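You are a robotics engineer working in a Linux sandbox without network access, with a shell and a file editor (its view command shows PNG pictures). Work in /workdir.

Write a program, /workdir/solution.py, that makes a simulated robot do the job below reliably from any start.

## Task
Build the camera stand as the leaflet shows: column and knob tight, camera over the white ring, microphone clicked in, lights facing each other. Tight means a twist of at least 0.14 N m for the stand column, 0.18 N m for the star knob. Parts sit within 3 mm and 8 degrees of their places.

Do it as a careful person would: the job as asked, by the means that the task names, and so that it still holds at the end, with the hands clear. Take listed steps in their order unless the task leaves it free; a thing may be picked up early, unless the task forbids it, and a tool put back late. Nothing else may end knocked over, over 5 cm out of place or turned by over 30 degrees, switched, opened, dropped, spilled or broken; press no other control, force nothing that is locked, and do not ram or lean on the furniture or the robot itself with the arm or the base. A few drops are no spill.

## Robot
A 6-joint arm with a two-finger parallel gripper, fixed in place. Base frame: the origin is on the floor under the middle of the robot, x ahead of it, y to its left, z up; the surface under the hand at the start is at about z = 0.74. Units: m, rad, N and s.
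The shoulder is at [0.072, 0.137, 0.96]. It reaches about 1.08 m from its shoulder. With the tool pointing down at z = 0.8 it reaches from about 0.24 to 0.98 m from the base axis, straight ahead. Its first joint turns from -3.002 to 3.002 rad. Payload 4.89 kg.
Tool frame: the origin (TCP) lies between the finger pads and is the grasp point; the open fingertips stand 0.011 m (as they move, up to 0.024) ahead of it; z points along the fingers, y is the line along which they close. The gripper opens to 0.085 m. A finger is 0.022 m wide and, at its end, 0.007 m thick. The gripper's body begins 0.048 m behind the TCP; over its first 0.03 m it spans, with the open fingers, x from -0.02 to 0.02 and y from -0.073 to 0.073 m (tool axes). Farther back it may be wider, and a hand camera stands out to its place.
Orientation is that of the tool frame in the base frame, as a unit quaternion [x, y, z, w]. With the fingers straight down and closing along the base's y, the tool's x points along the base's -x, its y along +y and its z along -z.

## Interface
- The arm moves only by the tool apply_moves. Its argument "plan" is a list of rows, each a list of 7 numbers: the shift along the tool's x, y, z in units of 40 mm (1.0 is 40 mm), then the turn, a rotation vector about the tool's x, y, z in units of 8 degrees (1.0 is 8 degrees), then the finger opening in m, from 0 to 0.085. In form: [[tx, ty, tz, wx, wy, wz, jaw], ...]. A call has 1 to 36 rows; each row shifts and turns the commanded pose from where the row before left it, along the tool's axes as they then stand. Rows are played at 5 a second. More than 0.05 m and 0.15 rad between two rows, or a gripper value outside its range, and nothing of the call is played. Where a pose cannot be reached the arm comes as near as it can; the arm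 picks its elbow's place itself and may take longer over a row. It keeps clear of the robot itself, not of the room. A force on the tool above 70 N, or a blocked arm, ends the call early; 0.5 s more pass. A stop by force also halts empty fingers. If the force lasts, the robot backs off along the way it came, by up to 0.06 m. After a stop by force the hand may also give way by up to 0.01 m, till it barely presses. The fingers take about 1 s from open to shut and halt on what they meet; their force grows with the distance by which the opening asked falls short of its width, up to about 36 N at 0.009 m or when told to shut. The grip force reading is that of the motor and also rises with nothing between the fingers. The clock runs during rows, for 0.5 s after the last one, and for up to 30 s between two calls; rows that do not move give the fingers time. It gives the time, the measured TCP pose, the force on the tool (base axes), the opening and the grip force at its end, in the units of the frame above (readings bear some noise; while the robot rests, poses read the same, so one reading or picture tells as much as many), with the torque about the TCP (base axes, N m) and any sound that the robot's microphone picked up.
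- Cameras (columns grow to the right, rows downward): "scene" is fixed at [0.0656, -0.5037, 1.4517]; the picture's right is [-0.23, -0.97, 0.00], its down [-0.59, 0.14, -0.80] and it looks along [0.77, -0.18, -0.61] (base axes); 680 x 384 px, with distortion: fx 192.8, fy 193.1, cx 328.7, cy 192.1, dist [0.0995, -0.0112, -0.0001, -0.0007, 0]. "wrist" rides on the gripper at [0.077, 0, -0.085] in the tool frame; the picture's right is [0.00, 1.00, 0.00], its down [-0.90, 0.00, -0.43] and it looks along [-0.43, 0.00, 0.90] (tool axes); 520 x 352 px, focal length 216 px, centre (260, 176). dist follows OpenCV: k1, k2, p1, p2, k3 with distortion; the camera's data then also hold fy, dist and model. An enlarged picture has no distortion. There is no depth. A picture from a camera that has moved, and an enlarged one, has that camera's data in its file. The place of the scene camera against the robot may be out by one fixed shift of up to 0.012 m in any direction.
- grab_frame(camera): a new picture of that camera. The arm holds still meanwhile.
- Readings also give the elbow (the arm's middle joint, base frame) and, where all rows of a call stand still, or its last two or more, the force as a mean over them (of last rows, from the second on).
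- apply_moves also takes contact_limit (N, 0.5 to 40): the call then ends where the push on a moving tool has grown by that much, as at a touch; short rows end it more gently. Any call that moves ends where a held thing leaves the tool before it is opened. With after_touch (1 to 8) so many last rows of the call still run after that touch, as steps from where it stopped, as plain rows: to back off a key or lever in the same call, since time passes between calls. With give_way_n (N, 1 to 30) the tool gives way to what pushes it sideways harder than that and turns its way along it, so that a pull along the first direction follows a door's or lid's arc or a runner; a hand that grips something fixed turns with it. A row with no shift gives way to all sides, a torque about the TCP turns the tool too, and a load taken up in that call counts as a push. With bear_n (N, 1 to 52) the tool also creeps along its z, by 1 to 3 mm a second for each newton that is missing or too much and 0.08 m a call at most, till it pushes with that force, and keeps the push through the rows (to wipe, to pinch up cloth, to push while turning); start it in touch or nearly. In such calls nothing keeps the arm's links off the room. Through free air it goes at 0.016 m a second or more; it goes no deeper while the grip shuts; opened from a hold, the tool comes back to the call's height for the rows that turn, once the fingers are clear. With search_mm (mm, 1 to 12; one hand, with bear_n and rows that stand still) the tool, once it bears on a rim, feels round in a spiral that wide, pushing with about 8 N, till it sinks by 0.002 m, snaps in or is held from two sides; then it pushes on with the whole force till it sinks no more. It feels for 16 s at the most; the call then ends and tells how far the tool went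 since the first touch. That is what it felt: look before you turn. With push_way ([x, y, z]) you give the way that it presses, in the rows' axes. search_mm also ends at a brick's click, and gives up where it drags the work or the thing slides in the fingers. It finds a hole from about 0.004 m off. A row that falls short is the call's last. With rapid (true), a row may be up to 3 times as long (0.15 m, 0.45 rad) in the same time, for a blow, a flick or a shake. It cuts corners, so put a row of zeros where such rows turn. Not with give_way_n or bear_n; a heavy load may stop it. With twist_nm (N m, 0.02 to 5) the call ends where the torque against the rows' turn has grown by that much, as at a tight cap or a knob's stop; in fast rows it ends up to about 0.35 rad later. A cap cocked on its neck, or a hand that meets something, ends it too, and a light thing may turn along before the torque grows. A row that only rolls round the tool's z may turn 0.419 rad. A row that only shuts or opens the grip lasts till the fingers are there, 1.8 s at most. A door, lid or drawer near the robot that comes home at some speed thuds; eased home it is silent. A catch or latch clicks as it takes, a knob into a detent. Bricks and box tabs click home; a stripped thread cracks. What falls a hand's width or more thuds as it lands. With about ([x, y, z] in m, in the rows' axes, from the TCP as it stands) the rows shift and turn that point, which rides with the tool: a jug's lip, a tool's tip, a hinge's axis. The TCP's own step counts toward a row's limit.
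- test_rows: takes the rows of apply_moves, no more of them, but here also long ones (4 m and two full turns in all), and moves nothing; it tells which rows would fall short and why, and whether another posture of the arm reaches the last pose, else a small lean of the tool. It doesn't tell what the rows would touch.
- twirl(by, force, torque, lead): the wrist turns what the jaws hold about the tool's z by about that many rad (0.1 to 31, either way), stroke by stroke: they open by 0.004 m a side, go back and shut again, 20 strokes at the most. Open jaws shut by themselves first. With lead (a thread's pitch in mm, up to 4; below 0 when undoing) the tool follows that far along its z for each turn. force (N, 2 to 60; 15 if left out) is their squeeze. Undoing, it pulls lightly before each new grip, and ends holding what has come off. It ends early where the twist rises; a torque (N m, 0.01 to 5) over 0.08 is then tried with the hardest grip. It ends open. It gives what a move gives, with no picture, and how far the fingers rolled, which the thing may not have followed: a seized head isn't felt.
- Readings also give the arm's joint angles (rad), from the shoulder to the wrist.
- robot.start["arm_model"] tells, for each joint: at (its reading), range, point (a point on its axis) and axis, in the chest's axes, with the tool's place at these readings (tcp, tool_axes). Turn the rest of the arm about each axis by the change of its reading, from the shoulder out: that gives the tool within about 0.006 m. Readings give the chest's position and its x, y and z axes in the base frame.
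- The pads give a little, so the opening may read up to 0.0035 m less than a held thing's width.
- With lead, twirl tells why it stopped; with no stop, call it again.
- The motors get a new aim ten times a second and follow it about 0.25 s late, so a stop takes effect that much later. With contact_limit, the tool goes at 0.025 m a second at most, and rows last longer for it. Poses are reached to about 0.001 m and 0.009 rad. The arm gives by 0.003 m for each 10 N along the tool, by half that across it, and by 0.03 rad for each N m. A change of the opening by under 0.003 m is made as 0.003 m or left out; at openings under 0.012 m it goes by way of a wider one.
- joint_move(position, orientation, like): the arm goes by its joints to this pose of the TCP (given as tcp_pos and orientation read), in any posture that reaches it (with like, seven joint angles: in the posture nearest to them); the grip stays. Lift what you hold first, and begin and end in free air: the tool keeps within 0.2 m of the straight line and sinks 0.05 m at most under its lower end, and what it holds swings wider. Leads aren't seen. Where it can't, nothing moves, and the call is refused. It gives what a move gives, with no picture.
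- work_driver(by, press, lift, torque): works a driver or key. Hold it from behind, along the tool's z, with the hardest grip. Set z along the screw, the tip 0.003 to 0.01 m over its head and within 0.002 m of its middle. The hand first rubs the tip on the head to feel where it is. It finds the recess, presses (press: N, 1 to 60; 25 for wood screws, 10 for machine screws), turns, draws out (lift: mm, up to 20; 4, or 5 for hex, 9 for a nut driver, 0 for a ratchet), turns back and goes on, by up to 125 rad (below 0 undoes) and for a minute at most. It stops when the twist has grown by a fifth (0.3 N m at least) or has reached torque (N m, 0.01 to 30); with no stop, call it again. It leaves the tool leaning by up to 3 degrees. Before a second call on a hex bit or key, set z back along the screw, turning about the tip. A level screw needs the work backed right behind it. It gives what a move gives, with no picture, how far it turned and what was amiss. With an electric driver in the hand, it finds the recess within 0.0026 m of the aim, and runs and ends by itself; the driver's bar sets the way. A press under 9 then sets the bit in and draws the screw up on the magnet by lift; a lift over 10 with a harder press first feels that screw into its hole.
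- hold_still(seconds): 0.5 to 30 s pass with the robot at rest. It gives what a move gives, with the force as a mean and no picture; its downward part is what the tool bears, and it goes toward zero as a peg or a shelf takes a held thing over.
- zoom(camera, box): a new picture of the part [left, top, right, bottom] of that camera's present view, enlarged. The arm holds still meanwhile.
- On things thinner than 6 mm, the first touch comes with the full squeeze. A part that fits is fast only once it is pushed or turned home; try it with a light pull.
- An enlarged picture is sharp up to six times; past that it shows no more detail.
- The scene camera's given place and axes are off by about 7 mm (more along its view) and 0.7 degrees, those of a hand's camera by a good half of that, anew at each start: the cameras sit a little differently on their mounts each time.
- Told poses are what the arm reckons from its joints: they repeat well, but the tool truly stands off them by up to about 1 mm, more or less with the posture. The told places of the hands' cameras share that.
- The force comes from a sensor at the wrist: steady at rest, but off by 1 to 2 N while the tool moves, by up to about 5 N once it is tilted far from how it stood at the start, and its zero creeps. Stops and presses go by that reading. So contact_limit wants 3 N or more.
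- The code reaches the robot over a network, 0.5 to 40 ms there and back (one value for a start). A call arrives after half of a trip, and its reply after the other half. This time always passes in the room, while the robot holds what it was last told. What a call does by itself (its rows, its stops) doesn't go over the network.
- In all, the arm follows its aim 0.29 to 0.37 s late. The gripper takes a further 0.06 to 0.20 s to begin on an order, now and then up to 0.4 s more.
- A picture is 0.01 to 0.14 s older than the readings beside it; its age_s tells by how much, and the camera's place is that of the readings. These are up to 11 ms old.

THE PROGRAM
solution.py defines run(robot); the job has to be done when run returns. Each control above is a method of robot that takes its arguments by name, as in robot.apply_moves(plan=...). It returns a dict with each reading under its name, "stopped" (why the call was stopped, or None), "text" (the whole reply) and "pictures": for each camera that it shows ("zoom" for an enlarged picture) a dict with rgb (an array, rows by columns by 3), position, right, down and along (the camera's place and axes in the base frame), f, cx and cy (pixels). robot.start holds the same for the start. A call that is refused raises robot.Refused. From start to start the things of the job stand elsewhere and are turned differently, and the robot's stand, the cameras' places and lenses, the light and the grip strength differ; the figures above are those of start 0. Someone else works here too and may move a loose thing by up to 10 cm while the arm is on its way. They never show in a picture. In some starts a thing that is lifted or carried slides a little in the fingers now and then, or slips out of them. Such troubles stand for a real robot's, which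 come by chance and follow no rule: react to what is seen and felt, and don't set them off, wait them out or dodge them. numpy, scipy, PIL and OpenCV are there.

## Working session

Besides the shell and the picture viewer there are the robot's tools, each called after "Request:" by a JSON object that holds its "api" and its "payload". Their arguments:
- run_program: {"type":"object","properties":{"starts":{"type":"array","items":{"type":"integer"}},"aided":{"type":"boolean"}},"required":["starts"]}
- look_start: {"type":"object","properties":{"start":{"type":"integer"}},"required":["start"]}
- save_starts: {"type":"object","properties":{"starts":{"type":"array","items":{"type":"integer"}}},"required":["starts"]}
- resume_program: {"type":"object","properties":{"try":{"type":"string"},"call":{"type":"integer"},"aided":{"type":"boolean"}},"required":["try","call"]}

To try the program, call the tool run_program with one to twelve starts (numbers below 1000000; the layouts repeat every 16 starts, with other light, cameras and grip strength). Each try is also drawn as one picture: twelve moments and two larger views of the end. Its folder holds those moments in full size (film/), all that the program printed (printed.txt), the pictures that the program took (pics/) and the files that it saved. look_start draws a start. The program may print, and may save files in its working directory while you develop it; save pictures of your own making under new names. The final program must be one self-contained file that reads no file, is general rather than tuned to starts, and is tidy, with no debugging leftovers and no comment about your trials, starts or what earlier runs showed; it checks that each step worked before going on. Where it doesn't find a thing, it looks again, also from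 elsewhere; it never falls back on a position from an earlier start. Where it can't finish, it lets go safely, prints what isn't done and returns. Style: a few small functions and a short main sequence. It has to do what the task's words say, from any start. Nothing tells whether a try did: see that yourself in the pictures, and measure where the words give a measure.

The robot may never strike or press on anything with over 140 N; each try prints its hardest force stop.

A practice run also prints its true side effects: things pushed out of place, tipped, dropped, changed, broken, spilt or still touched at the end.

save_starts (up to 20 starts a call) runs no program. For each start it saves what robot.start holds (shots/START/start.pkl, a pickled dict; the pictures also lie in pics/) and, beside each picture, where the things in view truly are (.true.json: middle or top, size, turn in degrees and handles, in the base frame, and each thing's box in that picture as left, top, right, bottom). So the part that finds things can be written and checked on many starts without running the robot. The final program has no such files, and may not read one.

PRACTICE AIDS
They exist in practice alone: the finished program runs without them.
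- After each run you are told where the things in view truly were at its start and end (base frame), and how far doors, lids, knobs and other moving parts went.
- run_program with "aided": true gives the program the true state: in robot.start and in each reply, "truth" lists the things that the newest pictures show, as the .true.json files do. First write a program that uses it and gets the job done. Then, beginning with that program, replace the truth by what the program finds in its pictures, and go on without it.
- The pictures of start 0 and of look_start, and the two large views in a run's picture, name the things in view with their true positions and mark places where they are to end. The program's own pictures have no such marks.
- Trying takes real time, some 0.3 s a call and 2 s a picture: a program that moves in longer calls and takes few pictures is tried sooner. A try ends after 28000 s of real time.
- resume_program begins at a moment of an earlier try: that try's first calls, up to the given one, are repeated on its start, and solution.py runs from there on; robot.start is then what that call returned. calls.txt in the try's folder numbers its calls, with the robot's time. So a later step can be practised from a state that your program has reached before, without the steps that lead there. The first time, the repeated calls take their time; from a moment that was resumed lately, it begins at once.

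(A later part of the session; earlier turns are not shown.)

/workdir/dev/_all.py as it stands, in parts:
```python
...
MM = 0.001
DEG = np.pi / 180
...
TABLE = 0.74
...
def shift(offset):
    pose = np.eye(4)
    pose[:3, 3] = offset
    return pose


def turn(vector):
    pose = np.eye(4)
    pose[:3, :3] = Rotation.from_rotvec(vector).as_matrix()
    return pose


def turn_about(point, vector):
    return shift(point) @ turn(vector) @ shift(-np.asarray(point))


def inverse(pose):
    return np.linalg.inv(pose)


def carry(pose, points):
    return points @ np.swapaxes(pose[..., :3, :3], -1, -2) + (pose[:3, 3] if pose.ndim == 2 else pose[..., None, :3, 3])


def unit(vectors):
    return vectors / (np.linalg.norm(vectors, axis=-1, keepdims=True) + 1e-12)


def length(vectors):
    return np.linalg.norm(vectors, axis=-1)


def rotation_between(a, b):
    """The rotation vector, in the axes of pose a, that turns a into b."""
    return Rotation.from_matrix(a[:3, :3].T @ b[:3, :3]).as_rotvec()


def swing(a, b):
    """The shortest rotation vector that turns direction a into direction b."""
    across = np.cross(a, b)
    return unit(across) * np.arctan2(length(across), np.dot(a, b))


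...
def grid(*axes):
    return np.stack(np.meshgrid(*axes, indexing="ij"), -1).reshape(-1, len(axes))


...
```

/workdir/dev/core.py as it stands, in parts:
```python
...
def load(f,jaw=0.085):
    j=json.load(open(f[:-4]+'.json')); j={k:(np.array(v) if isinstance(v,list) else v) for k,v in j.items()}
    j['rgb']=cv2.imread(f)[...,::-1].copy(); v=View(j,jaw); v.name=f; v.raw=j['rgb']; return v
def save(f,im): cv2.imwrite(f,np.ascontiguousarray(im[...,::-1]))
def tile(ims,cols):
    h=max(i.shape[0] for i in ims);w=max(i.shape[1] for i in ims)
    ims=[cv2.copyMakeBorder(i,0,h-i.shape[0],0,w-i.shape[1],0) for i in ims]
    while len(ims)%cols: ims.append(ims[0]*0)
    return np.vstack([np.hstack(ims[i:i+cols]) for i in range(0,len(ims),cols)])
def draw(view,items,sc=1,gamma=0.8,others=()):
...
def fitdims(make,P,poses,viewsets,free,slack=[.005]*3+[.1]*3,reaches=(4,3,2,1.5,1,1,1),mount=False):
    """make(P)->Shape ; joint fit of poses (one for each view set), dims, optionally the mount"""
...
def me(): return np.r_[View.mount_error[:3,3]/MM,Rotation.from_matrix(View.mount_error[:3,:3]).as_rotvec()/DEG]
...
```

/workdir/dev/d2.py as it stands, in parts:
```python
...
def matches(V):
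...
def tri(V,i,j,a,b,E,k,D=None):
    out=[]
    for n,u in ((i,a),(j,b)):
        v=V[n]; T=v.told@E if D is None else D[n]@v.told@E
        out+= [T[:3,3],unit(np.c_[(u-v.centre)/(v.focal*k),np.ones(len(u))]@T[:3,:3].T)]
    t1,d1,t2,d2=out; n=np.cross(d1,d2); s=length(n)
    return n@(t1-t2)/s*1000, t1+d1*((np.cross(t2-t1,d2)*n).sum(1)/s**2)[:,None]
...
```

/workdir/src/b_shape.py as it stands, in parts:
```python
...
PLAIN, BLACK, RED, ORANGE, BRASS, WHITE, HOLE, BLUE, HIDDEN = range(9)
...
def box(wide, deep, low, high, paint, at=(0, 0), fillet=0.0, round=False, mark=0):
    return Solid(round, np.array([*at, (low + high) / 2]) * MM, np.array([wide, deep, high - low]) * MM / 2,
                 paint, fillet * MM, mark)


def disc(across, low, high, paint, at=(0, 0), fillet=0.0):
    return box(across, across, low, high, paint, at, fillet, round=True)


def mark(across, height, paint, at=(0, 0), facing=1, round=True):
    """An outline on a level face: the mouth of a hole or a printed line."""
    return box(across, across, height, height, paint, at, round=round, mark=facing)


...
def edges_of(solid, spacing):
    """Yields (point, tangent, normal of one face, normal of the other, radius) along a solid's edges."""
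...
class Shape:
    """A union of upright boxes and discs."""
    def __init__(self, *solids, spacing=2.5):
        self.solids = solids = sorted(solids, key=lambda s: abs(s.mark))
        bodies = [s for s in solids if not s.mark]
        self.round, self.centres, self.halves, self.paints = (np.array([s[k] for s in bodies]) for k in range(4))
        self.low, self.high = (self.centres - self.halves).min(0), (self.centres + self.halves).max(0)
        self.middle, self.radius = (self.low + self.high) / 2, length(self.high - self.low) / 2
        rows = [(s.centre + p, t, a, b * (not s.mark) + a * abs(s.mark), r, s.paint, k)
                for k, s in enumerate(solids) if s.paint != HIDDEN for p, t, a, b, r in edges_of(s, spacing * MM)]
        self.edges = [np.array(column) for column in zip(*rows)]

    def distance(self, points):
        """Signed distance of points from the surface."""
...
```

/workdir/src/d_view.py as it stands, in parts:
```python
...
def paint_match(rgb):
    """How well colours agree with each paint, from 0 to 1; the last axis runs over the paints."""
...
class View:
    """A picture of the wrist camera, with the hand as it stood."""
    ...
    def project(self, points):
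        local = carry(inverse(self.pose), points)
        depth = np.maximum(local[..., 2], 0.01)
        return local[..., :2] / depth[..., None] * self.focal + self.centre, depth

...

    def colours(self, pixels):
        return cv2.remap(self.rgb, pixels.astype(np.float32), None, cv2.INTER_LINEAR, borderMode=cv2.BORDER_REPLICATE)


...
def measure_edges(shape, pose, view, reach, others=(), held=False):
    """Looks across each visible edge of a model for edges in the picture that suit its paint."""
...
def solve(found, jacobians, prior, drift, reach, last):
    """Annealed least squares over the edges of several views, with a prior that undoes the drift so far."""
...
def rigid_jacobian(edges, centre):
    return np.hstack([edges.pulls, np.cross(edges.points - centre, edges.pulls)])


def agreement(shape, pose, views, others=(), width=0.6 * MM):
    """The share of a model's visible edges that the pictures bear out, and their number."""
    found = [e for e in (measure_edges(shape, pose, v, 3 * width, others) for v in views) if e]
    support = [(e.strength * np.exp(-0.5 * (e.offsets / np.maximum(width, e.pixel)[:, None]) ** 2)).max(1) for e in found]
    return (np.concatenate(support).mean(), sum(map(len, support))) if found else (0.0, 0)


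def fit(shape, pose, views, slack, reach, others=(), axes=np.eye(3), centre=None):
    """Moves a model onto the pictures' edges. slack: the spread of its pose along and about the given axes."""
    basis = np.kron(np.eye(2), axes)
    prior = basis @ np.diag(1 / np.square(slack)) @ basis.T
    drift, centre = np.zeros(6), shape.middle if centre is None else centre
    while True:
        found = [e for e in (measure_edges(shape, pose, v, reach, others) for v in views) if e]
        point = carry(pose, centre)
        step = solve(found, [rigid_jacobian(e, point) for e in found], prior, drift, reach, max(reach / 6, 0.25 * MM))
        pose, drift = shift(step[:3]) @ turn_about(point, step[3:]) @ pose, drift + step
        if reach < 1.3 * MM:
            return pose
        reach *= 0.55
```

View /workdir/dev/t.png

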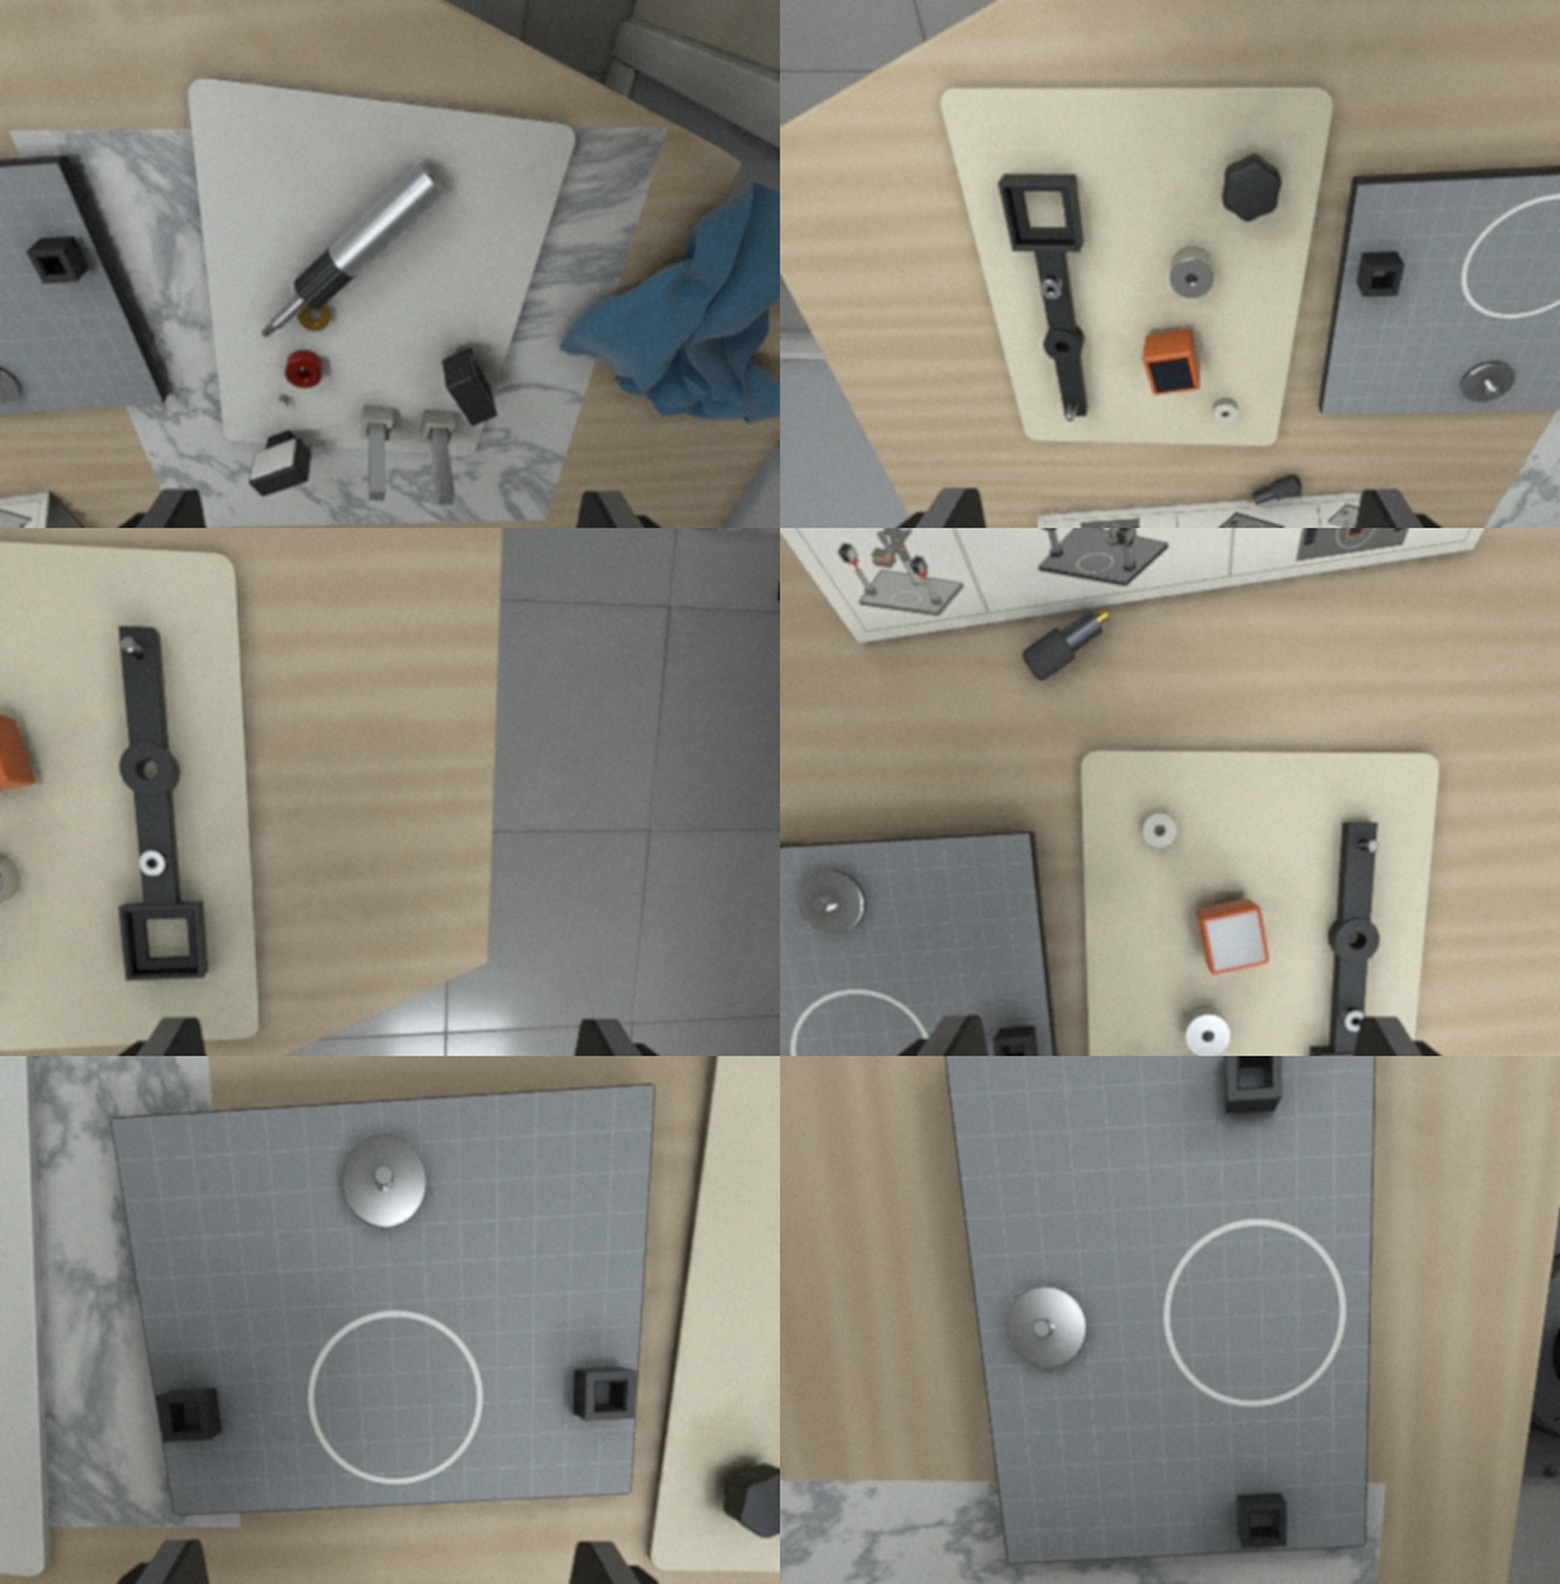

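```bash
cd /workdir; cat > src/c_parts.py <<'EOF'
def frame(outer, inner, low, high, paint, at):
    """Four walls round a square opening."""
    wall, middle = (outer - inner) / 2, (outer + inner) / 4
    return [solid for s in (middle, -middle) for solid in (box(outer, wall, low, high, paint, (at[0], at[1] + s)),
                                                           box(wall, outer, low, high, paint, (at[0] + s, at[1])))]


def ring(across, height, bore, paint, fillet=0.0):
    return Shape(disc(across, 0, height, paint, fillet=fillet), mark(bore, height, PLAIN), mark(bore, 0, PLAIN, facing=-1))


Kind = namedtuple("Kind", "name shape rests spins holds", defaults=[[Z], 1, []])
ROUND = 24
STUD, WHITE_RING, SOCKETS = (0, 70), (0, -45), [(115, -45), (-115, -45)]
PIN, JACK, CRADLE = (0, 75), (0, -60), (0, -115)

BASE = Kind("base", Shape(
    box(280, 220, 0, 18, DARK), disc(44, 18, 23, PLAIN, STUD), disc(10, 23, 37, PLAIN, STUD),
    mark(101.5, 18.6, WHITE, WHITE_RING), mark(93.5, 18.6, DARK, WHITE_RING),
    *[box(26, 26, 18, 41, BLACK, at) for at in SOCKETS], spacing=3))
POST_BOARD = Kind("white board", Shape(
    box(260, 330, 0, 8, PLAIN), box(24, 24, 8, 28, PLAIN, (-80, 115)), box(24, 24, 8, 28, PLAIN, (-20, 115)),
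    disc(9, 8, 21, PLAIN, (75, 105)), spacing=4))
MIC_BOARD = Kind("cream board", Shape(box(260, 330, 0, 8, PLAIN), disc(22, 8, 20, PLAIN, (-75, 110)), spacing=4))
LEAFLET = Kind("leaflet", Shape(box(420, 3, 0, 297, WHITE), box(420, 60, 30, 297, HIDDEN, (0, 30)), spacing=4), [unit(np.array([0, -0.45, 0.89]))])
COLUMN = Kind("stand column", Shape(
    disc(28, 0, 90, PLAIN), disc(30, 90, 130, BLACK), disc(12, 130, 170, PLAIN), disc(8, 170, 185, PLAIN)), [X, Z], ROUND)
COLLAR = Kind("stop collar", ring(34, 16, 13, RED, 0.5), [Z, X], ROUND)
WASHER = Kind("brass washer", ring(28, 9, 13, BRASS, 0.5), [Z, X], ROUND)
WEIGHT = Kind("counterweight", ring(34, 22, 10, PLAIN), [Z, X], ROUND)
ARM = Kind("camera arm", Shape(
    disc(32, 0, 18, BLACK), mark(13, 18, PLAIN), box(20, 176, 0, 12, BLACK, (0, -2)), disc(8, 12, 34, PLAIN, PIN),
    disc(15, 12, 22, PLAIN, JACK), mark(6, 22, DARK, JACK),
    *frame(52, 44, 0, 18, BLACK, CRADLE), *frame(52, 30, 0, 4, BLACK, CRADLE)), [Z])
KNOB = Kind("star knob", Shape(
    disc(20.5, 0, 12.5, BLACK), disc(37, 12.5, 30, BLACK, fillet=2),
    *[disc(16, 12.5, 30, BLACK, 12.8 * turn(k * 60 * DEG * Z)[:2, 0], 2) for k in range(6)]), [Z, -Z], 6)
CUBE = Kind("cube camera", Shape(
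    disc(24, 0, 8, BLACK), box(42, 42, 7.5, 43.7, ORANGE, fillet=3), mark(34, 44, PLAIN, round=False)),
    [Z, -Z, X, unit(np.array([0.64, 0, 0.77]))], 4)
MIC = Kind("microphone", Shape(disc(6, 0, 9, BRASS), disc(16, 9, 35, BLACK), disc(22, 33, 64, BLACK, fillet=4)), [X], ROUND)
POST = Kind("lamp post", Shape(box(14, 14, 0, 100, PLAIN)), [Z, X], 4)
LIGHT = Kind("film light", Shape(
    box(26, 26, 0, 17, BLACK), box(54, 26, 16, 56, BLACK, fillet=2.5), box(49, 1.5, 19.5, 52.5, WHITE, (0, -13.7), fillet=0.7)),
    [Z, -Z, Y, -Y, X, -X])

CAMERA_MOUNT = shift([0.0767, 0, -0.0843]) @ turn(-25.5 * DEG * Y) @ turn(90 * DEG * Z)


def fingertip(jaw):
    """How far the fingertips stand ahead of the TCP at this opening."""
    return np.sqrt(0.0575 ** 2 - (jaw / 2 - 0.0055) ** 2) - 0.033


def hand_shape(jaw, margin=1.0):
    """The fingers, their links and the palm, in the tool frame."""
    tip, gap = fingertip(jaw) / MM, jaw / MM / 2
    solids = [box(76, 76, -140, -48, HIDDEN, round=True)]
    for side in (1, -1):
        solids += [box(22 + 2 * margin, 8 + 2 * margin, tip - 38, tip + margin, HIDDEN, (0, side * (gap + 4))),
                   box(40, 32, tip - 75, tip - 36, HIDDEN, (0, side * (gap + 15)))]
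    return Shape(*solids)


EOF
sed -i 's/\bHOLE\b/DARK/g' src/b_shape.py src/d_view.py
python3 - <<'EOF'
import re
p='/workdir/src/d_view.py'; s=open(p).read()
s=s.replace('''        reach *= 0.55

''','''        reach *= 0.55


def calibrate(shape, pose, views):
    """Finds how the camera sits on its mount from pictures, taken from all sides, of a thing that lies on the table."""
    prior = np.diag(1 / np.square([0.02, 0.02, 1e-5, 1e-4, 1e-4, 0.05] + [5 * MM] * 3 + [0.01] * 3))
    drift = np.zeros(12)
    for reach in np.array([14, 10, 7, 4, 2.5, 1.5, 1.2]) * MM:
        seen = [(e, v) for e, v in ((measure_edges(shape, pose, v, reach), v) for v in views) if e]
        jacobians = [np.hstack([rigid_jacobian(e, pose[:3, 3]),
                                -rigid_jacobian(e, v.pose[:3, 3]) @ np.kron(np.eye(2), v.pose[:3, :3])]) for e, v in seen]
        step = solve([e for e, _ in seen], jacobians, prior, drift, reach, reach / 4)
        pose, drift = shift(step[:3]) @ turn_about(pose[:3, 3], step[3:6]) @ pose, drift + step
        View.mount_error = View.mount_error @ shift(step[6:9]) @ turn(step[9:])
    return pose

''')
open(p,'w').write(s)
EOF
cat > dev/d6.py <<'EOF'
from d2 import *
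def rundir(k): return glob.glob(f'/workdir/runs/00[89]_start{k+16}')[0]
def survey(k): return [load(f) for f in sorted(glob.glob(rundir(k)+'/pics/*zoom.png'))]
def truth(k):
    T=json.load(open(rundir(k)+'/truth.json')); out=[]
    for t in T:
        if not any(t['name']==u['name'] and length(np.array(t['centre'])-u['centre'])<.01 for u in out): out.append(t)
    return out
if __name__=='__main__':
  for k in range(16):
    V=survey(k); t=[t for t in truth(k) if 'stand base' in t['name']][0]
    p0=shift([*t['centre'][:2],TABLE])@turn(t['yaw']*DEG*Z)
    out=[]
    for vs in (V[8:],V):
        View.mount_error=np.eye(4); p=calibrate(BASE.shape,p0,vs); out.append(me()); 
        if vs is not V: np.save(f'cal{k}.npy',View.mount_error); ag=agreement(BASE.shape,p,vs)[0]; dp=(p-p0)[:2,3]/MM
    m=View.mount_error; M=matches(V)
    res=lambda x: np.concatenate([tri(V,*mm,m@shift(x[:3])@turn(x[3:6]),1)[0] for mm in M]+[x[:3]*300,x[3:]*100])
    x=np.zeros(6)
    for sc in (1,.3): x=least_squares(res,x,loss='cauchy',f_scale=sc,x_scale=1e-3).x
    View.mount_error=m@shift(x[:3])@turn(x[3:6])
    print(k,round(ag,2),dp.round(1),out[0].round(2),(out[1]-out[0]).round(2),(me()-out[0]).round(2),len(res(x)))
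EOF
cd dev; time python3 d6.py
```

```text
0 0.67 [-0.4  0.3] [-1.18 -0.17  4.06  0.03  0.42 -0.25] [ 0.16  1.26  0.44  0.23 -0.02 -0.01] [ 0.55  0.65  1.1   0.1  -0.07  0.  ] 585
1 0.7 [ 1.  -0.7] [ 2.27  2.44  1.96 -0.11  0.05  0.15] [-0.35  1.61  0.32  0.29  0.06 -0.02] [-0.35 -0.42 -0.44 -0.09  0.06 -0.04] 939
2 0.79 [ 1.1 -0.5] [  4.64  -0.44 -10.63   0.13  -0.4    0.11] [ 0.3   1.42  0.41  0.26 -0.01 -0.17] [-0.02  0.01  0.65  0.01  0.02 -0.21] 824
3 0.67 [1.2 0.4] [ 3.88 -3.8  -0.86 -0.04  0.04  0.07] [-0.39  1.4   0.22  0.25  0.1  -0.15] [-0.01 -0.21 -0.15 -0.05  0.05 -0.2 ] 788
4 0.74 [0.7 1.2] [-0.08  0.37 -2.06 -0.09 -0.09  0.01] [-0.08  0.63  0.11  0.11  0.05 -0.18] [-0.12 -0.8   0.59 -0.12  0.05 -0.16] 1154
5 0.55 [0.1 1. ] [ 1.17 -1.7  -5.53 -0.45 -0.43 -0.21] [ 0.19  0.82  0.21  0.15 -0.02 -0.03] [-0.27 -0.15  0.18 -0.04  0.04  0.02] 724
6 0.58 [-1.2 -1.5] [-0.36 -0.96 -6.39 -0.43 -0.01  0.45] [ 0.48  0.96  0.18  0.16  0.01 -0.39] [ 0.22  0.27  0.26  0.04  0.06 -0.44] 1233
7 0.79 [-0.2  0.1] [-0.61 -3.51  0.46  0.47  0.35  0.31] [-0.51  0.51  0.3   0.11  0.16 -0.34] [-0.14 -0.7  -0.15 -0.14  0.1  -0.42] 981
8 0.67 [-0.6 -0.7] [-0.89 -1.58  2.65 -0.34  0.38  0.24] [ 0.74  0.96  0.48  0.17  0.01 -0.55] [ 0.12 -0.13  0.15 -0.04  0.11 -0.51] 1262
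9 0.81 [ 0.3 -0. ] [ 3.61  3.49  2.49  0.17 -0.21 -0.13] [-0.39 -0.24  0.03 -0.03  0.08 -0.05] [-0.64 -0.68  1.63 -0.05  0.1  -0.03] 970
10 0.64 [ 0.  -0.7] [-3.75 -1.31 -6.29  0.02 -0.04  0.07] [-0.54  0.61  0.24  0.11 -0.04  0.52] [-0.08 -0.4  -0.54 -0.09 -0.1   0.52] 745
11 0.71 [-1.   0.5] [ 0.23 -3.84  1.89 -0.1  -0.03  0.91] [ 0.43  0.5   0.18  0.09  0.08 -0.67] [ 0.26  0.28 -0.21  0.02  0.11 -0.69] 753
12 0.64 [ 0.1 -0.9] [-3.23  1.46 -0.96 -0.41  0.48 -0.02] [ 0.69  1.54  0.53  0.26  0.   -0.45] [ 0.14 -0.19  0.18 -0.04  0.04 -0.14] 621
13 0.74 [0.3 0.9] [-0.   -0.16  4.38 -0.11  0.24 -0.45] [ 0.63  1.04  0.29  0.2  -0.18  0.29] [-0.65 -1.17 -0.02 -0.18 -0.01  0.26] 475
14 0.75 [-0.1  0. ] [-2.33  2.51  7.12  0.27 -0.2   0.05] [ 0.5   1.29  0.28  0.23  0.05 -0.59] [ 0.48 -0.07  0.53 -0.    0.05 -0.53] 736
15 0.83 [1.1 0.8] [ 0.42 -1.85 -4.66  0.33 -0.02 -0.15] [-0.96  1.23  0.54  0.2   0.22 -0.26] [-0.74 -0.18  0.59 -0.02  0.16 -0.14] 488
real	0m52.426s
user	1m5.558s
sys	0m1.992s
```

```bash
cd /workdir/dev; cat > d7.py <<'EOF'
from d6 import *
S2=Shape(*[s._replace(paint=HIDDEN) if s.half[0]>.1 else s for s in BASE.shape.solids],spacing=2)
S3=Shape(*[s._replace(paint=HIDDEN) if s.half[0]>.1 else s for s in BASE.shape.solids],box(280,220,18,18,DARK,mark=1),spacing=2)
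R=[]
for k in range(16):
    V=survey(k); t=[t for t in truth(k) if 'stand base' in t['name']][0]
    p0=shift([*t['centre'][:2],TABLE])@turn(t['yaw']*DEG*Z)
    f=f'sift{k}.npy'
    if not os.path.exists(f):
        View.mount_error=m=np.load(f'cal{k}.npy'); M=matches(V)
        res=lambda x: np.concatenate([tri(V,*mm,m@shift(x[:3])@turn(x[3:6]),1)[0] for mm in M]+[x[:3]*100,x[3:]*30])
        x=np.zeros(6)
        for sc in (1,.3): x=least_squares(res,x,loss='cauchy',f_scale=sc,x_scale=1e-3).x
        np.save(f,m@shift(x[:3])@turn(x[3:6]))
    View.mount_error=np.load(f); ref=me(); out=[]
    for S in (BASE.shape,S2,S3):
        View.mount_error=np.eye(4); p=calibrate(S,p0,V); out.append(me()-ref)
        if S is S2: np.save(f'cal{k}.npy',View.mount_error)
    R.append(out)
R=np.array(R); print(R.mean(0).round(2)); print(R.std(0).round(2))
EOF
time python3 d7.py
```

```text
[[ 0.16  1.27  0.01  0.23 -0.02 -0.03]
 [-0.    0.42  0.34  0.09  0.01 -0.01]
 [-0.01  0.16 -0.07  0.03  0.01 -0.01]]
[[0.48 0.54 0.64 0.1  0.06 0.09]
 [0.43 0.41 0.65 0.08 0.06 0.05]
 [0.44 0.45 0.62 0.08 0.06 0.05]]
real	1m16.908s
user	1m20.363s
sys	0m2.363s
```

```bash
cd /workdir; python3 - <<'EOF'
p='/workdir/src/c_parts.py'; s=open(p).read()
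s=s.replace("box(280, 220, 0, 18, DARK), disc(44","box(280, 220, 0, 18, HIDDEN), box(280, 220, 18, 18, DARK, mark=1), disc(44").replace("SOCKETS], spacing=3))","SOCKETS], spacing=2))")
open(p,'w').write(s)
EOF
cat > src/e_find.py <<'EOF'
# ---------------------------------------------------------------- finding things

CELL, LAYER, LAYERS, HEADINGS = 2.5 * MM, 8 * MM, 17, 8


class Thing:
    """A kind of thing at a pose; it unpacks to (shape, pose)."""

    def __init__(self, kind, pose):
        self.kind, self.shape, self.pose = kind, kind.shape, pose

    def __iter__(self):
        return iter((self.shape, self.pose))

    @property
    def middle(self):
        return carry(self.pose, self.shape.middle)

    def skin(self, count=120):
        """Points spread over the surface."""
        points = self.shape.skin
        return carry(self.pose, points[::len(points) // count + 1])

    def distance(self, points):
        return self.shape.distance(carry(inverse(self.pose), points))


def resting(shape, up, yaw=0.0):
    """The pose in which a shape rests on the plane z = 0, over the origin, with this side up."""
    pose = turn(yaw * Z) @ turn(np.pi * X if up[2] < -0.99 else swing(up, Z)) @ shift(-shape.middle)
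    return shift(-carry(pose, shape.skin)[:, 2].min() * Z) @ pose


class Volume:
    """The space over the table in level layers; each cell tells which edges and paints the pictures show there."""

    def __init__(self, views, centre, reach):
        xs, ys = (np.arange(c - r, c + r, CELL) for c, r in zip(centre, reach))
        self.corner = np.array([xs[0], ys[0], TABLE])
        self.cells = np.zeros((HEADINGS + HIDDEN, LAYERS, len(xs), len(ys)), np.uint16)
        angles = np.arange(HEADINGS, dtype=np.float32)[:, None, None] * np.float32(np.pi / HEADINGS)
        sources = [(v, v.free_of_hand(), cv2.GaussianBlur(v.rgb, (0, 0), v.focal * CELL / (v.pose[2, 3] - TABLE) / 4)) for v in views]
        for layer in range(LAYERS):
            points = grid(xs, ys, [TABLE + layer * LAYER]).reshape(len(xs), len(ys), 3)
            total, count = np.zeros(self.cells[:, 0].shape, np.float32), np.full(points.shape[:2], 0.3, np.float32)
            for view, free, rgb in sources:
                pixels = view.project(points)[0].astype(np.float32)
                seen = cv2.remap(free, pixels, None, cv2.INTER_NEAREST)
                left, top, wide, high = cv2.boundingRect(seen)
                if min(wide, high) < 3:
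                    continue
                part = np.s_[..., top:top + high, left:left + wide]
                flat = cv2.remap(rgb, pixels[part[1:]], None, cv2.INTER_LINEAR)
                along, across = (g / (flat.mean(-1, keepdims=True) + 30) for g in np.gradient(flat, axis=(0, 1)))
                oriented = (along ** 2 - across ** 2).mean(-1) * np.cos(2 * angles) + 2 * (along * across).mean(-1) * np.sin(2 * angles)
                energy = (along ** 2 + across ** 2).mean(-1) + 0.04 ** 2
                total[part] += np.concatenate([np.maximum(oriented / energy, 0), np.moveaxis(paint_match(flat), -1, 0)]) * seen[part]
                count += seen
            self.cells[:, layer] = 255 * total / count

    def mean(self, lookups, floors, margin):
        """The mean of the cells at these (channel, layer, x, y) offsets, for every place on each floor."""
        wide, deep = np.array(self.cells.shape[2:]) - 2 * margin
        total = np.zeros((floors, wide, deep), np.uint16)
        for channel, layer, x, y in lookups:
            total += self.cells[channel, layer:layer + floors, margin + x:margin + x + wide, margin + y:margin + y + deep]
        return total.astype(np.float32) / (255 * len(lookups))

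    def match(self, shape, pose, outline, floors):
        """How well a resting shape suits each place; yields the best scores with their poses."""
        points, tangents, normals, paints = outline
        points, tangents, normals = carry(pose, points), tangents @ pose[:3, :3].T, normals @ pose[:3, :3].T
        headings = np.round((np.arctan2(tangents[:, 1], tangents[:, 0]) / np.pi + 0.5) * HEADINGS) % HEADINGS
        inside = points - 3.5 * MM * unit(normals * [1, 1, 0])
        edges, painted = (np.column_stack([channels, np.round(p[:, [2, 0, 1]] / [LAYER, CELL, CELL])]).astype(int)
                          for channels, p in ((headings, points), (HEADINGS + paints, inside)))
        margin = np.abs(np.vstack([edges, painted])[:, 2:]).max()
        score = self.mean(edges, floors, margin)
        coloured = painted[np.isin(paints, (BLACK, RED, ORANGE, BRASS))]
        if len(coloured):
            score *= 0.15 + self.mean(coloured[::len(coloured) // 24 + 1], floors, margin)
        best = score.max(0)
        for _ in range(4):
            _, value, _, (y, x) = cv2.minMaxLoc(best)
            yield value, shift(self.corner + [(x + margin) * CELL, (y + margin) * CELL, score[:, x, y].argmax() * LAYER]) @ pose
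            cv2.circle(best, (y, x), 8, 0, -1)

    def candidates(self, kind, floors, count):
        """The most likely poses of a kind of thing, no two of them alike."""
        found, shape = [], kind.shape
        for up in kind.rests:
            rest = resting(shape, up)
            sides = [shape.outline(carry(inverse(rest), eye))[:4] for eye in grid([-1, 1], [-1, 1], [4])]
            outline = [np.concatenate(column) for column in zip(*sides)]
            keep = np.flatnonzero((np.abs(outline[1] @ up) < 0.92) & (carry(rest, outline[0])[:, 2] < (LAYERS - floors) * LAYER))
            keep = np.random.default_rng(0).permutation(keep)[:int(40 + 500 * shape.radius)]
            spins = kind.spins if abs(up[2]) > 0.99 else 1
            for yaw in np.arange(0, 2 * np.pi / spins, 6 * MM / shape.radius)[:1 if spins == ROUND else None]:
                found += self.match(shape, turn(yaw * Z) @ rest, [column[keep] for column in outline], floors)
        chosen = []
        for _, pose in sorted(found, key=lambda entry: -entry[0]):
            if len(chosen) < count and not any(alike(kind, pose, other) for other in chosen):
                chosen.append(pose)
        return chosen


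def alike(kind, a, b):
    apart = length(carry(a, kind.shape.middle) - carry(b, kind.shape.middle))
    angle = length(swing(a[:3, 2], b[:3, 2]) if kind.spins > 1 else rotation_between(a, b))
    return apart < 15 * MM and angle < 25 * DEG


def settle(kind, pose, views, others):
    """Fits a roughly placed thing; returns how strongly the pictures speak for it, and the thing."""
    fixed = kind in (BASE, POST_BOARD, MIC_BOARD, LEAFLET)
    slack = [5 * MM, 5 * MM, 1e-5, 1e-4, 1e-4, 0.05] if fixed else [3 * MM] * 3 + [0.1] * 3
    pose = fit(kind.shape, pose, views, slack, 7 * MM, others)
    share, count = agreement(kind.shape, pose, views, others, 0.8 * MM)
    return share * count / (count + 15), Thing(kind, pose)


def overlap(a, b):
    return min(a.distance(b.skin()).min(), b.distance(a.skin()).min(), a.distance(b.middle), b.distance(a.middle)) < -4 * MM


def find(kind, volume, views, known):
    """The thing of this kind that the pictures bear out best, apart from the known ones."""
    floors = 1 if kind in (BASE, POST_BOARD, MIC_BOARD, LEAFLET) else 3
    guesses = [Thing(kind, pose) for pose in volume.candidates(kind, floors, 40)]
    loose = [thing for thing in known if thing.kind not in (POST_BOARD, MIC_BOARD)]
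    results = []
    for guess in [g for g in guesses if not any(overlap(g, other) for other in loose)][:12]:
        near = [other for other in known if other.distance(guess.middle) < 0.1 + kind.shape.radius]
        score, thing = settle(kind, guess.pose, views, near)
        if not any(overlap(thing, other) for other in loose):
            results.append((score, thing))
    return sorted(results, key=lambda entry: -entry[0])


EOF
python3 - <<'EOF'
p='/workdir/src/b_shape.py'; s=open(p).read()
s=s.replace('''        self.edges = [np.array(column) for column in zip(*rows)]
''','''        self.edges = [np.array(column) for column in zip(*rows)]
        self.skin = np.array([s.centre + p + r * unit(a + b) for s in bodies for p, _, a, b, r in edges_of(s, spacing * MM)])
''')
s=s.replace("        self.solids = solids = sorted(solids, key=lambda s: abs(s.mark))","        self.solids = solids = sorted(solids, key=lambda s: abs(s.mark))")
open(p,'w').write(s)
p='/workdir/src/d_view.py'; s=open(p).read()
s=s.replace('''    def colours(self''','''    def free_of_hand(self):
        """A mask of the pixels that the fingers don't cover."""
        mask = np.zeros(self.rgb.shape[:2], np.uint8)
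        mask[3:-3, 3:-3] = 1
        for centre, half in zip(self.hand.centres[1:], self.hand.halves[1:]):
            corners = carry(self.tool, centre + (half + 2 * MM) * grid(*[[-1, 1]] * 3))
            cv2.fillConvexPoly(mask, cv2.convexHull(self.project(corners)[0].astype(np.int32)), 0)
        return mask

    def colours(self''')
open(p,'w').write(s)
EOF
cat > dev/d8.py <<'EOF'
from d6 import *
NAMES={'base':'stand base','white board':'white parts','cream board':'cream parts'}
for k in map(int,sys.argv[1:]):
    V=survey(k); T=truth(k); t=[t for t in T if 'stand base' in t['name']][0]
    p0=shift([*t['centre'][:2],TABLE])@turn(t['yaw']*DEG*Z)
    View.mount_error=np.eye(4); p=calibrate(BASE.shape,p0,V); np.save(f'cal{k}.npy',View.mount_error)
    t0=time.time(); vol=Volume(V,p[:2,3]+[.12,0],(.5,.72)); print('layout',k,'vol',round(time.time()-t0,1))
    known=[]
    for kind in (BASE,LEAFLET,POST_BOARD,MIC_BOARD,ARM,COLUMN,CUBE,LIGHT,LIGHT,KNOB,MIC,COLLAR,WASHER,WEIGHT,POST,POST):
        t0=time.time(); R=find(kind,vol,V,known)
        tt=[t for t in T if NAMES.get(kind.name,kind.name) in t['name']]
        err=lambda th:min([length((th.middle-t['centre'])[:2 if kind is LEAFLET else 3]) for t in tt]+[9])/MM
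        if not R: print('   NONE',kind.name); continue
        s,th=R[0]; known.append(th); e=err(th)
        wrong=[round(float(s),2) for s,u in R if err(u)>15][:1]
        print(f'   {kind.name:14s} {s:.2f} err {e:5.1f} tilt {np.arccos(np.clip(th.pose[2,2],-1,1))/DEG:4.0f}',[t['tilt'] for t in tt],'wrong',wrong,f'{time.time()-t0:.1f}s','<<<<' if e>4 else '')
    pickle.dump([(t.kind.name,t.pose) for t in known],open(f'found{k}.pkl','wb'))
EOF
cd dev; time python3 d8.py 5 0
```

```text
layout 5 vol 5.6
   base           0.51 err   1.1 tilt    0 [0] wrong [0.42] 5.9s 
   leaflet        0.66 err   0.6 tilt   27 [0] wrong [0.56] 2.7s 
   white board    0.57 err 632.0 tilt    0 [0] wrong [0.57] 4.2s <<<<
   cream board    0.66 err   1.1 tilt    0 [0] wrong [0.5] 3.5s 
   camera arm     0.71 err   0.8 tilt    1 [0] wrong [0.35] 7.3s 
   stand column   0.52 err   2.1 tilt   90 [89] wrong [0.33] 2.6s 
   cube camera    0.56 err   0.7 tilt    3 [0] wrong [] 2.8s 
   film light     0.54 err   4.7 tilt    4 [0, 0] wrong [] 5.0s <<<<
   film light     0.51 err   0.8 tilt    0 [0, 0] wrong [0.12] 4.8s 
   star knob      0.57 err   1.3 tilt    6 [0] wrong [0.21] 0.6s 
   microphone     0.56 err   2.4 tilt   86 [91] wrong [0.27] 1.2s 
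   stop collar    0.56 err   1.1 tilt   11 [0] wrong [] 1.5s 
   brass washer   0.60 err   1.3 tilt    5 [0] wrong [0.17] 1.2s 
   counterweight  0.53 err   1.1 tilt    2 [0] wrong [0.31] 0.9s 
   lamp post      0.61 err 319.3 tilt   93 [0, 0] wrong [0.61] 1.9s <<<<
   lamp post      0.44 err 537.1 tilt   86 [0, 0] wrong [0.44] 2.3s <<<<
layout 0 vol 5.4
   base           0.61 err   0.7 tilt    0 [0] wrong [0.47] 6.4s 
   leaflet        0.42 err 418.9 tilt   27 [0] wrong [0.42] 2.8s <<<<
   white board    0.50 err   0.6 tilt    0 [0] wrong [0.38] 3.3s 
   cream board    0.66 err   0.6 tilt    0 [0] wrong [0.57] 2.9s 
   camera arm     0.70 err   1.4 tilt    6 [5] wrong [0.31] 7.2s 
   stand column   0.58 err   1.9 tilt   88 [88] wrong [0.28] 3.0s 
   cube camera    0.66 err   1.8 tilt    3 [0] wrong [0.16] 2.5s 
   film light     0.65 err   1.8 tilt    0 [0, 0] wrong [] 5.2s 
   film light     0.65 err   1.6 tilt    1 [0, 0] wrong [0.29] 5.2s 
   star knob      0.69 err   3.0 tilt    4 [0] wrong [0.28] 0.6s 
   microphone     0.37 err 168.1 tilt   94 [91] wrong [0.37] 1.4s <<<<
   stop collar    0.67 err   1.0 tilt    7 [0] wrong [] 1.8s 
   brass washer   0.66 err   1.0 tilt    9 [0] wrong [] 1.6s 
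   counterweight  0.57 err   2.4 tilt    2 [0] wrong [0.31] 1.5s 
   lamp post      0.52 err 234.0 tilt   89 [0, 0] wrong [0.52] 3.2s <<<<
   lamp post      0.42 err 705.0 tilt   91 [0, 0] wrong [0.42] 2.8s <<<<
real	1m54.999s
user	1m51.109s
sys	0m1.029s
```

```bash
cd /workdir/dev; cat > show.py <<'EOF'
from d6 import *
KINDS={k.name:k for k in globals().values() if isinstance(k,Kind)}
if __name__=='__main__':
    k=int(sys.argv[1]); V=survey(k); View.mount_error=np.load(f'cal{k}.npy')
    items=[(KINDS[n].shape,p) for n,p in pickle.load(open(f'found{k}.pkl','rb'))]
    idx=list(map(int,sys.argv[2:])) or range(8)
    save('t.png',tile([draw(V[i],items,1 if len(idx)>4 else 1.5,others=items) for i in idx],3 if len(idx)>4 else 2))
EOF
python3 show.py 0
```

```text
(no output)
```

View /workdir/dev/t.png

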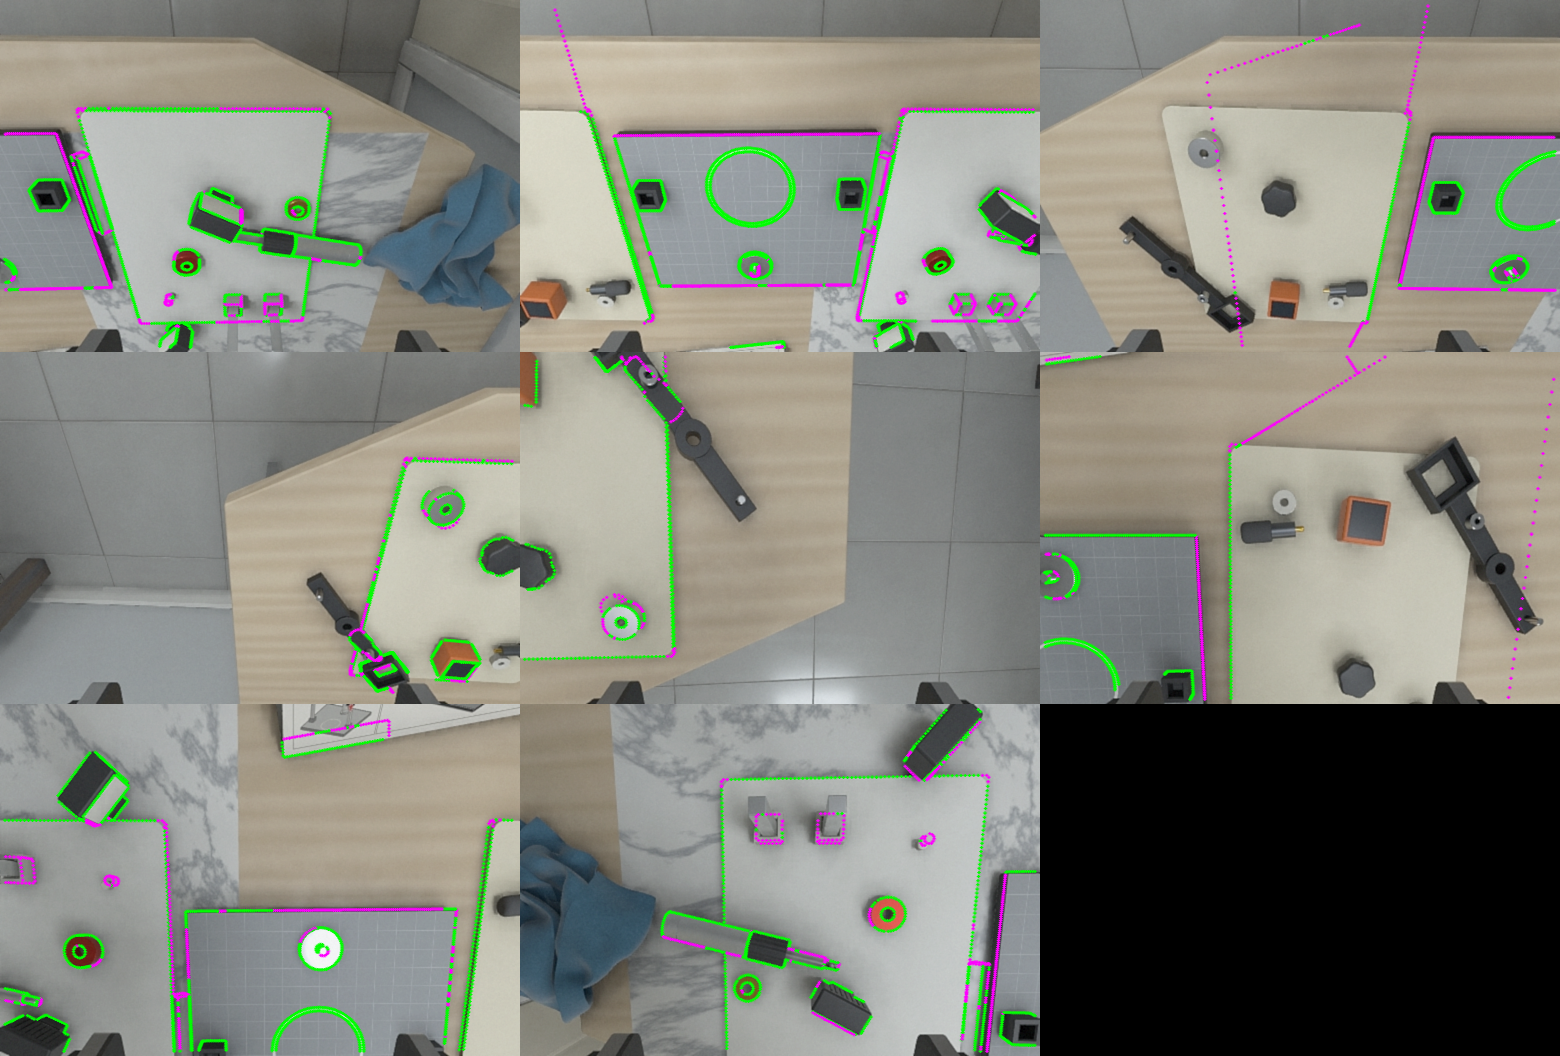

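```bash
cd /workdir/dev; cat > d9.py <<'EOF'
from d6 import *
def calviews(k):
    V=survey(k); t=[t for t in truth(k) if 'stand base' in t['name']][0]
    View.mount_error=np.eye(4); calibrate(BASE.shape,shift([*t['centre'][:2],TABLE])@turn(t['yaw']*DEG*Z),V)
    np.save(f'cal{k}.npy',View.mount_error)
    for v in V: v.told=v.pose
    View.mount_error=np.eye(4); return V
def tp(k,name,S):
    t=[t for t in truth(k) if name in t['name']][0]
    return shift(t['centre'])@turn(t['yaw']*DEG*Z)@shift(-S.middle)
if __name__=='__main__':
    VV={k:calviews(k) for k in range(16)}
    def job(name,mk,P,free,ks,slack):
        P,poses=fitdims(mk,P,[tp(k,name,mk(P)) for k in ks],[VV[k] for k in ks],free,slack=slack,reaches=(6,5,4,3,2,2,1.5,1.5,1,1))
        print([round(float(agreement(mk(P),p,VV[k])),2) for k,p in zip(ks,poses)]); return P,poses
    fl=[.001,.001,1e-5,1e-5,1e-5,.01]
    job('white parts',lambda p:Shape(box(260,330,0,8,PLAIN),*[box(p['w'],p['w'],8,28,PLAIN,(x,115)) for x in (-80,-20)],disc(p['d'],8,p['h'],PLAIN,(p['x'],p['y'])),spacing=3),dict(w=24,d=9,h=21,x=72,y=105),list('wdhxy'),range(8),fl)
    job('cream parts',lambda p:Shape(box(260,330,0,8,PLAIN),disc(p['d'],8,20,PLAIN,(p['x'],p['y'])),mark(p['m'],20,DARK,(p['x'],p['y'])),spacing=3),dict(d=22,x=-75,y=110,m=7),list('dxym'),range(8),fl)
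    mk=lambda p:Shape(disc(p['hd'],0,p['hh'],BLACK),mark(p['hm'],p['hh'],PLAIN),box(p['w'],p['e']+92,p['b'],p['t'],BLACK,(0,(p['e']-92)/2)),disc(p['pd'],p['t'],34,PLAIN,(0,p['py'])),
       disc(p['jd'],p['t'],p['jh'],PLAIN,(0,p['jy'])),mark(p['jm'],p['jh'],DARK,(0,p['jy'])),*frame(52,44,p['cb'],p['ch'],BLACK,(0,p['cy'])),*frame(52,p['o'],p['cb'],p['l'],BLACK,(0,p['cy'])))
    ks=[k for k in range(16) if [t for t in truth(k) if 'camera arm' in t['name']][0]['tilt']<2]; print(ks)
    P,poses=job('camera arm',mk,dict(hd=32,hh=18,hm=13,w=20,e=86,b=0,t=12,pd=8,py=75,jd=15,jh=22,jy=-60,jm=6,cb=0,ch=18,cy=-115,o=30,l=4),'hd hh hm w e b t pd py jd jh jy jm cb ch cy o l'.split(),ks,[.001,.001,1e-5,1e-5,1e-5,.01])
EOF
python3 d9.py
```

```text
{'w': 27.96, 'd': 8.78, 'h': 18.74, 'x': 69.78, 'y': 100.31}
[0.51, 0.52, 0.55, 0.51, 0.51, 0.39, 0.39, 0.54]
{'d': 23.4, 'x': -74.99, 'y': 110.0, 'm': 6.52}
[0.62, 0.73, 0.71, 0.69, 0.66, 0.61, 0.54, 0.68]
[2, 4, 5, 6, 7, 13, 15]
{'hd': 32.72, 'hh': 16.77, 'hm': 11.64, 'w': 21.08, 'e': 85.43, 'b': 0.64, 't': 12.81, 'pd': 6.98, 'py': 69.84, 'jd': 15.73, 'jh': 22.26, 'jy': -60.03, 'jm': 5.13, 'cb': 0.37, 'ch': 15.6, 'cy': -115.01, 'o': 27.58, 'l': 1.15}
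[0.83, 0.84, 0.78, 0.68, 0.84, 0.83, 0.81]
```

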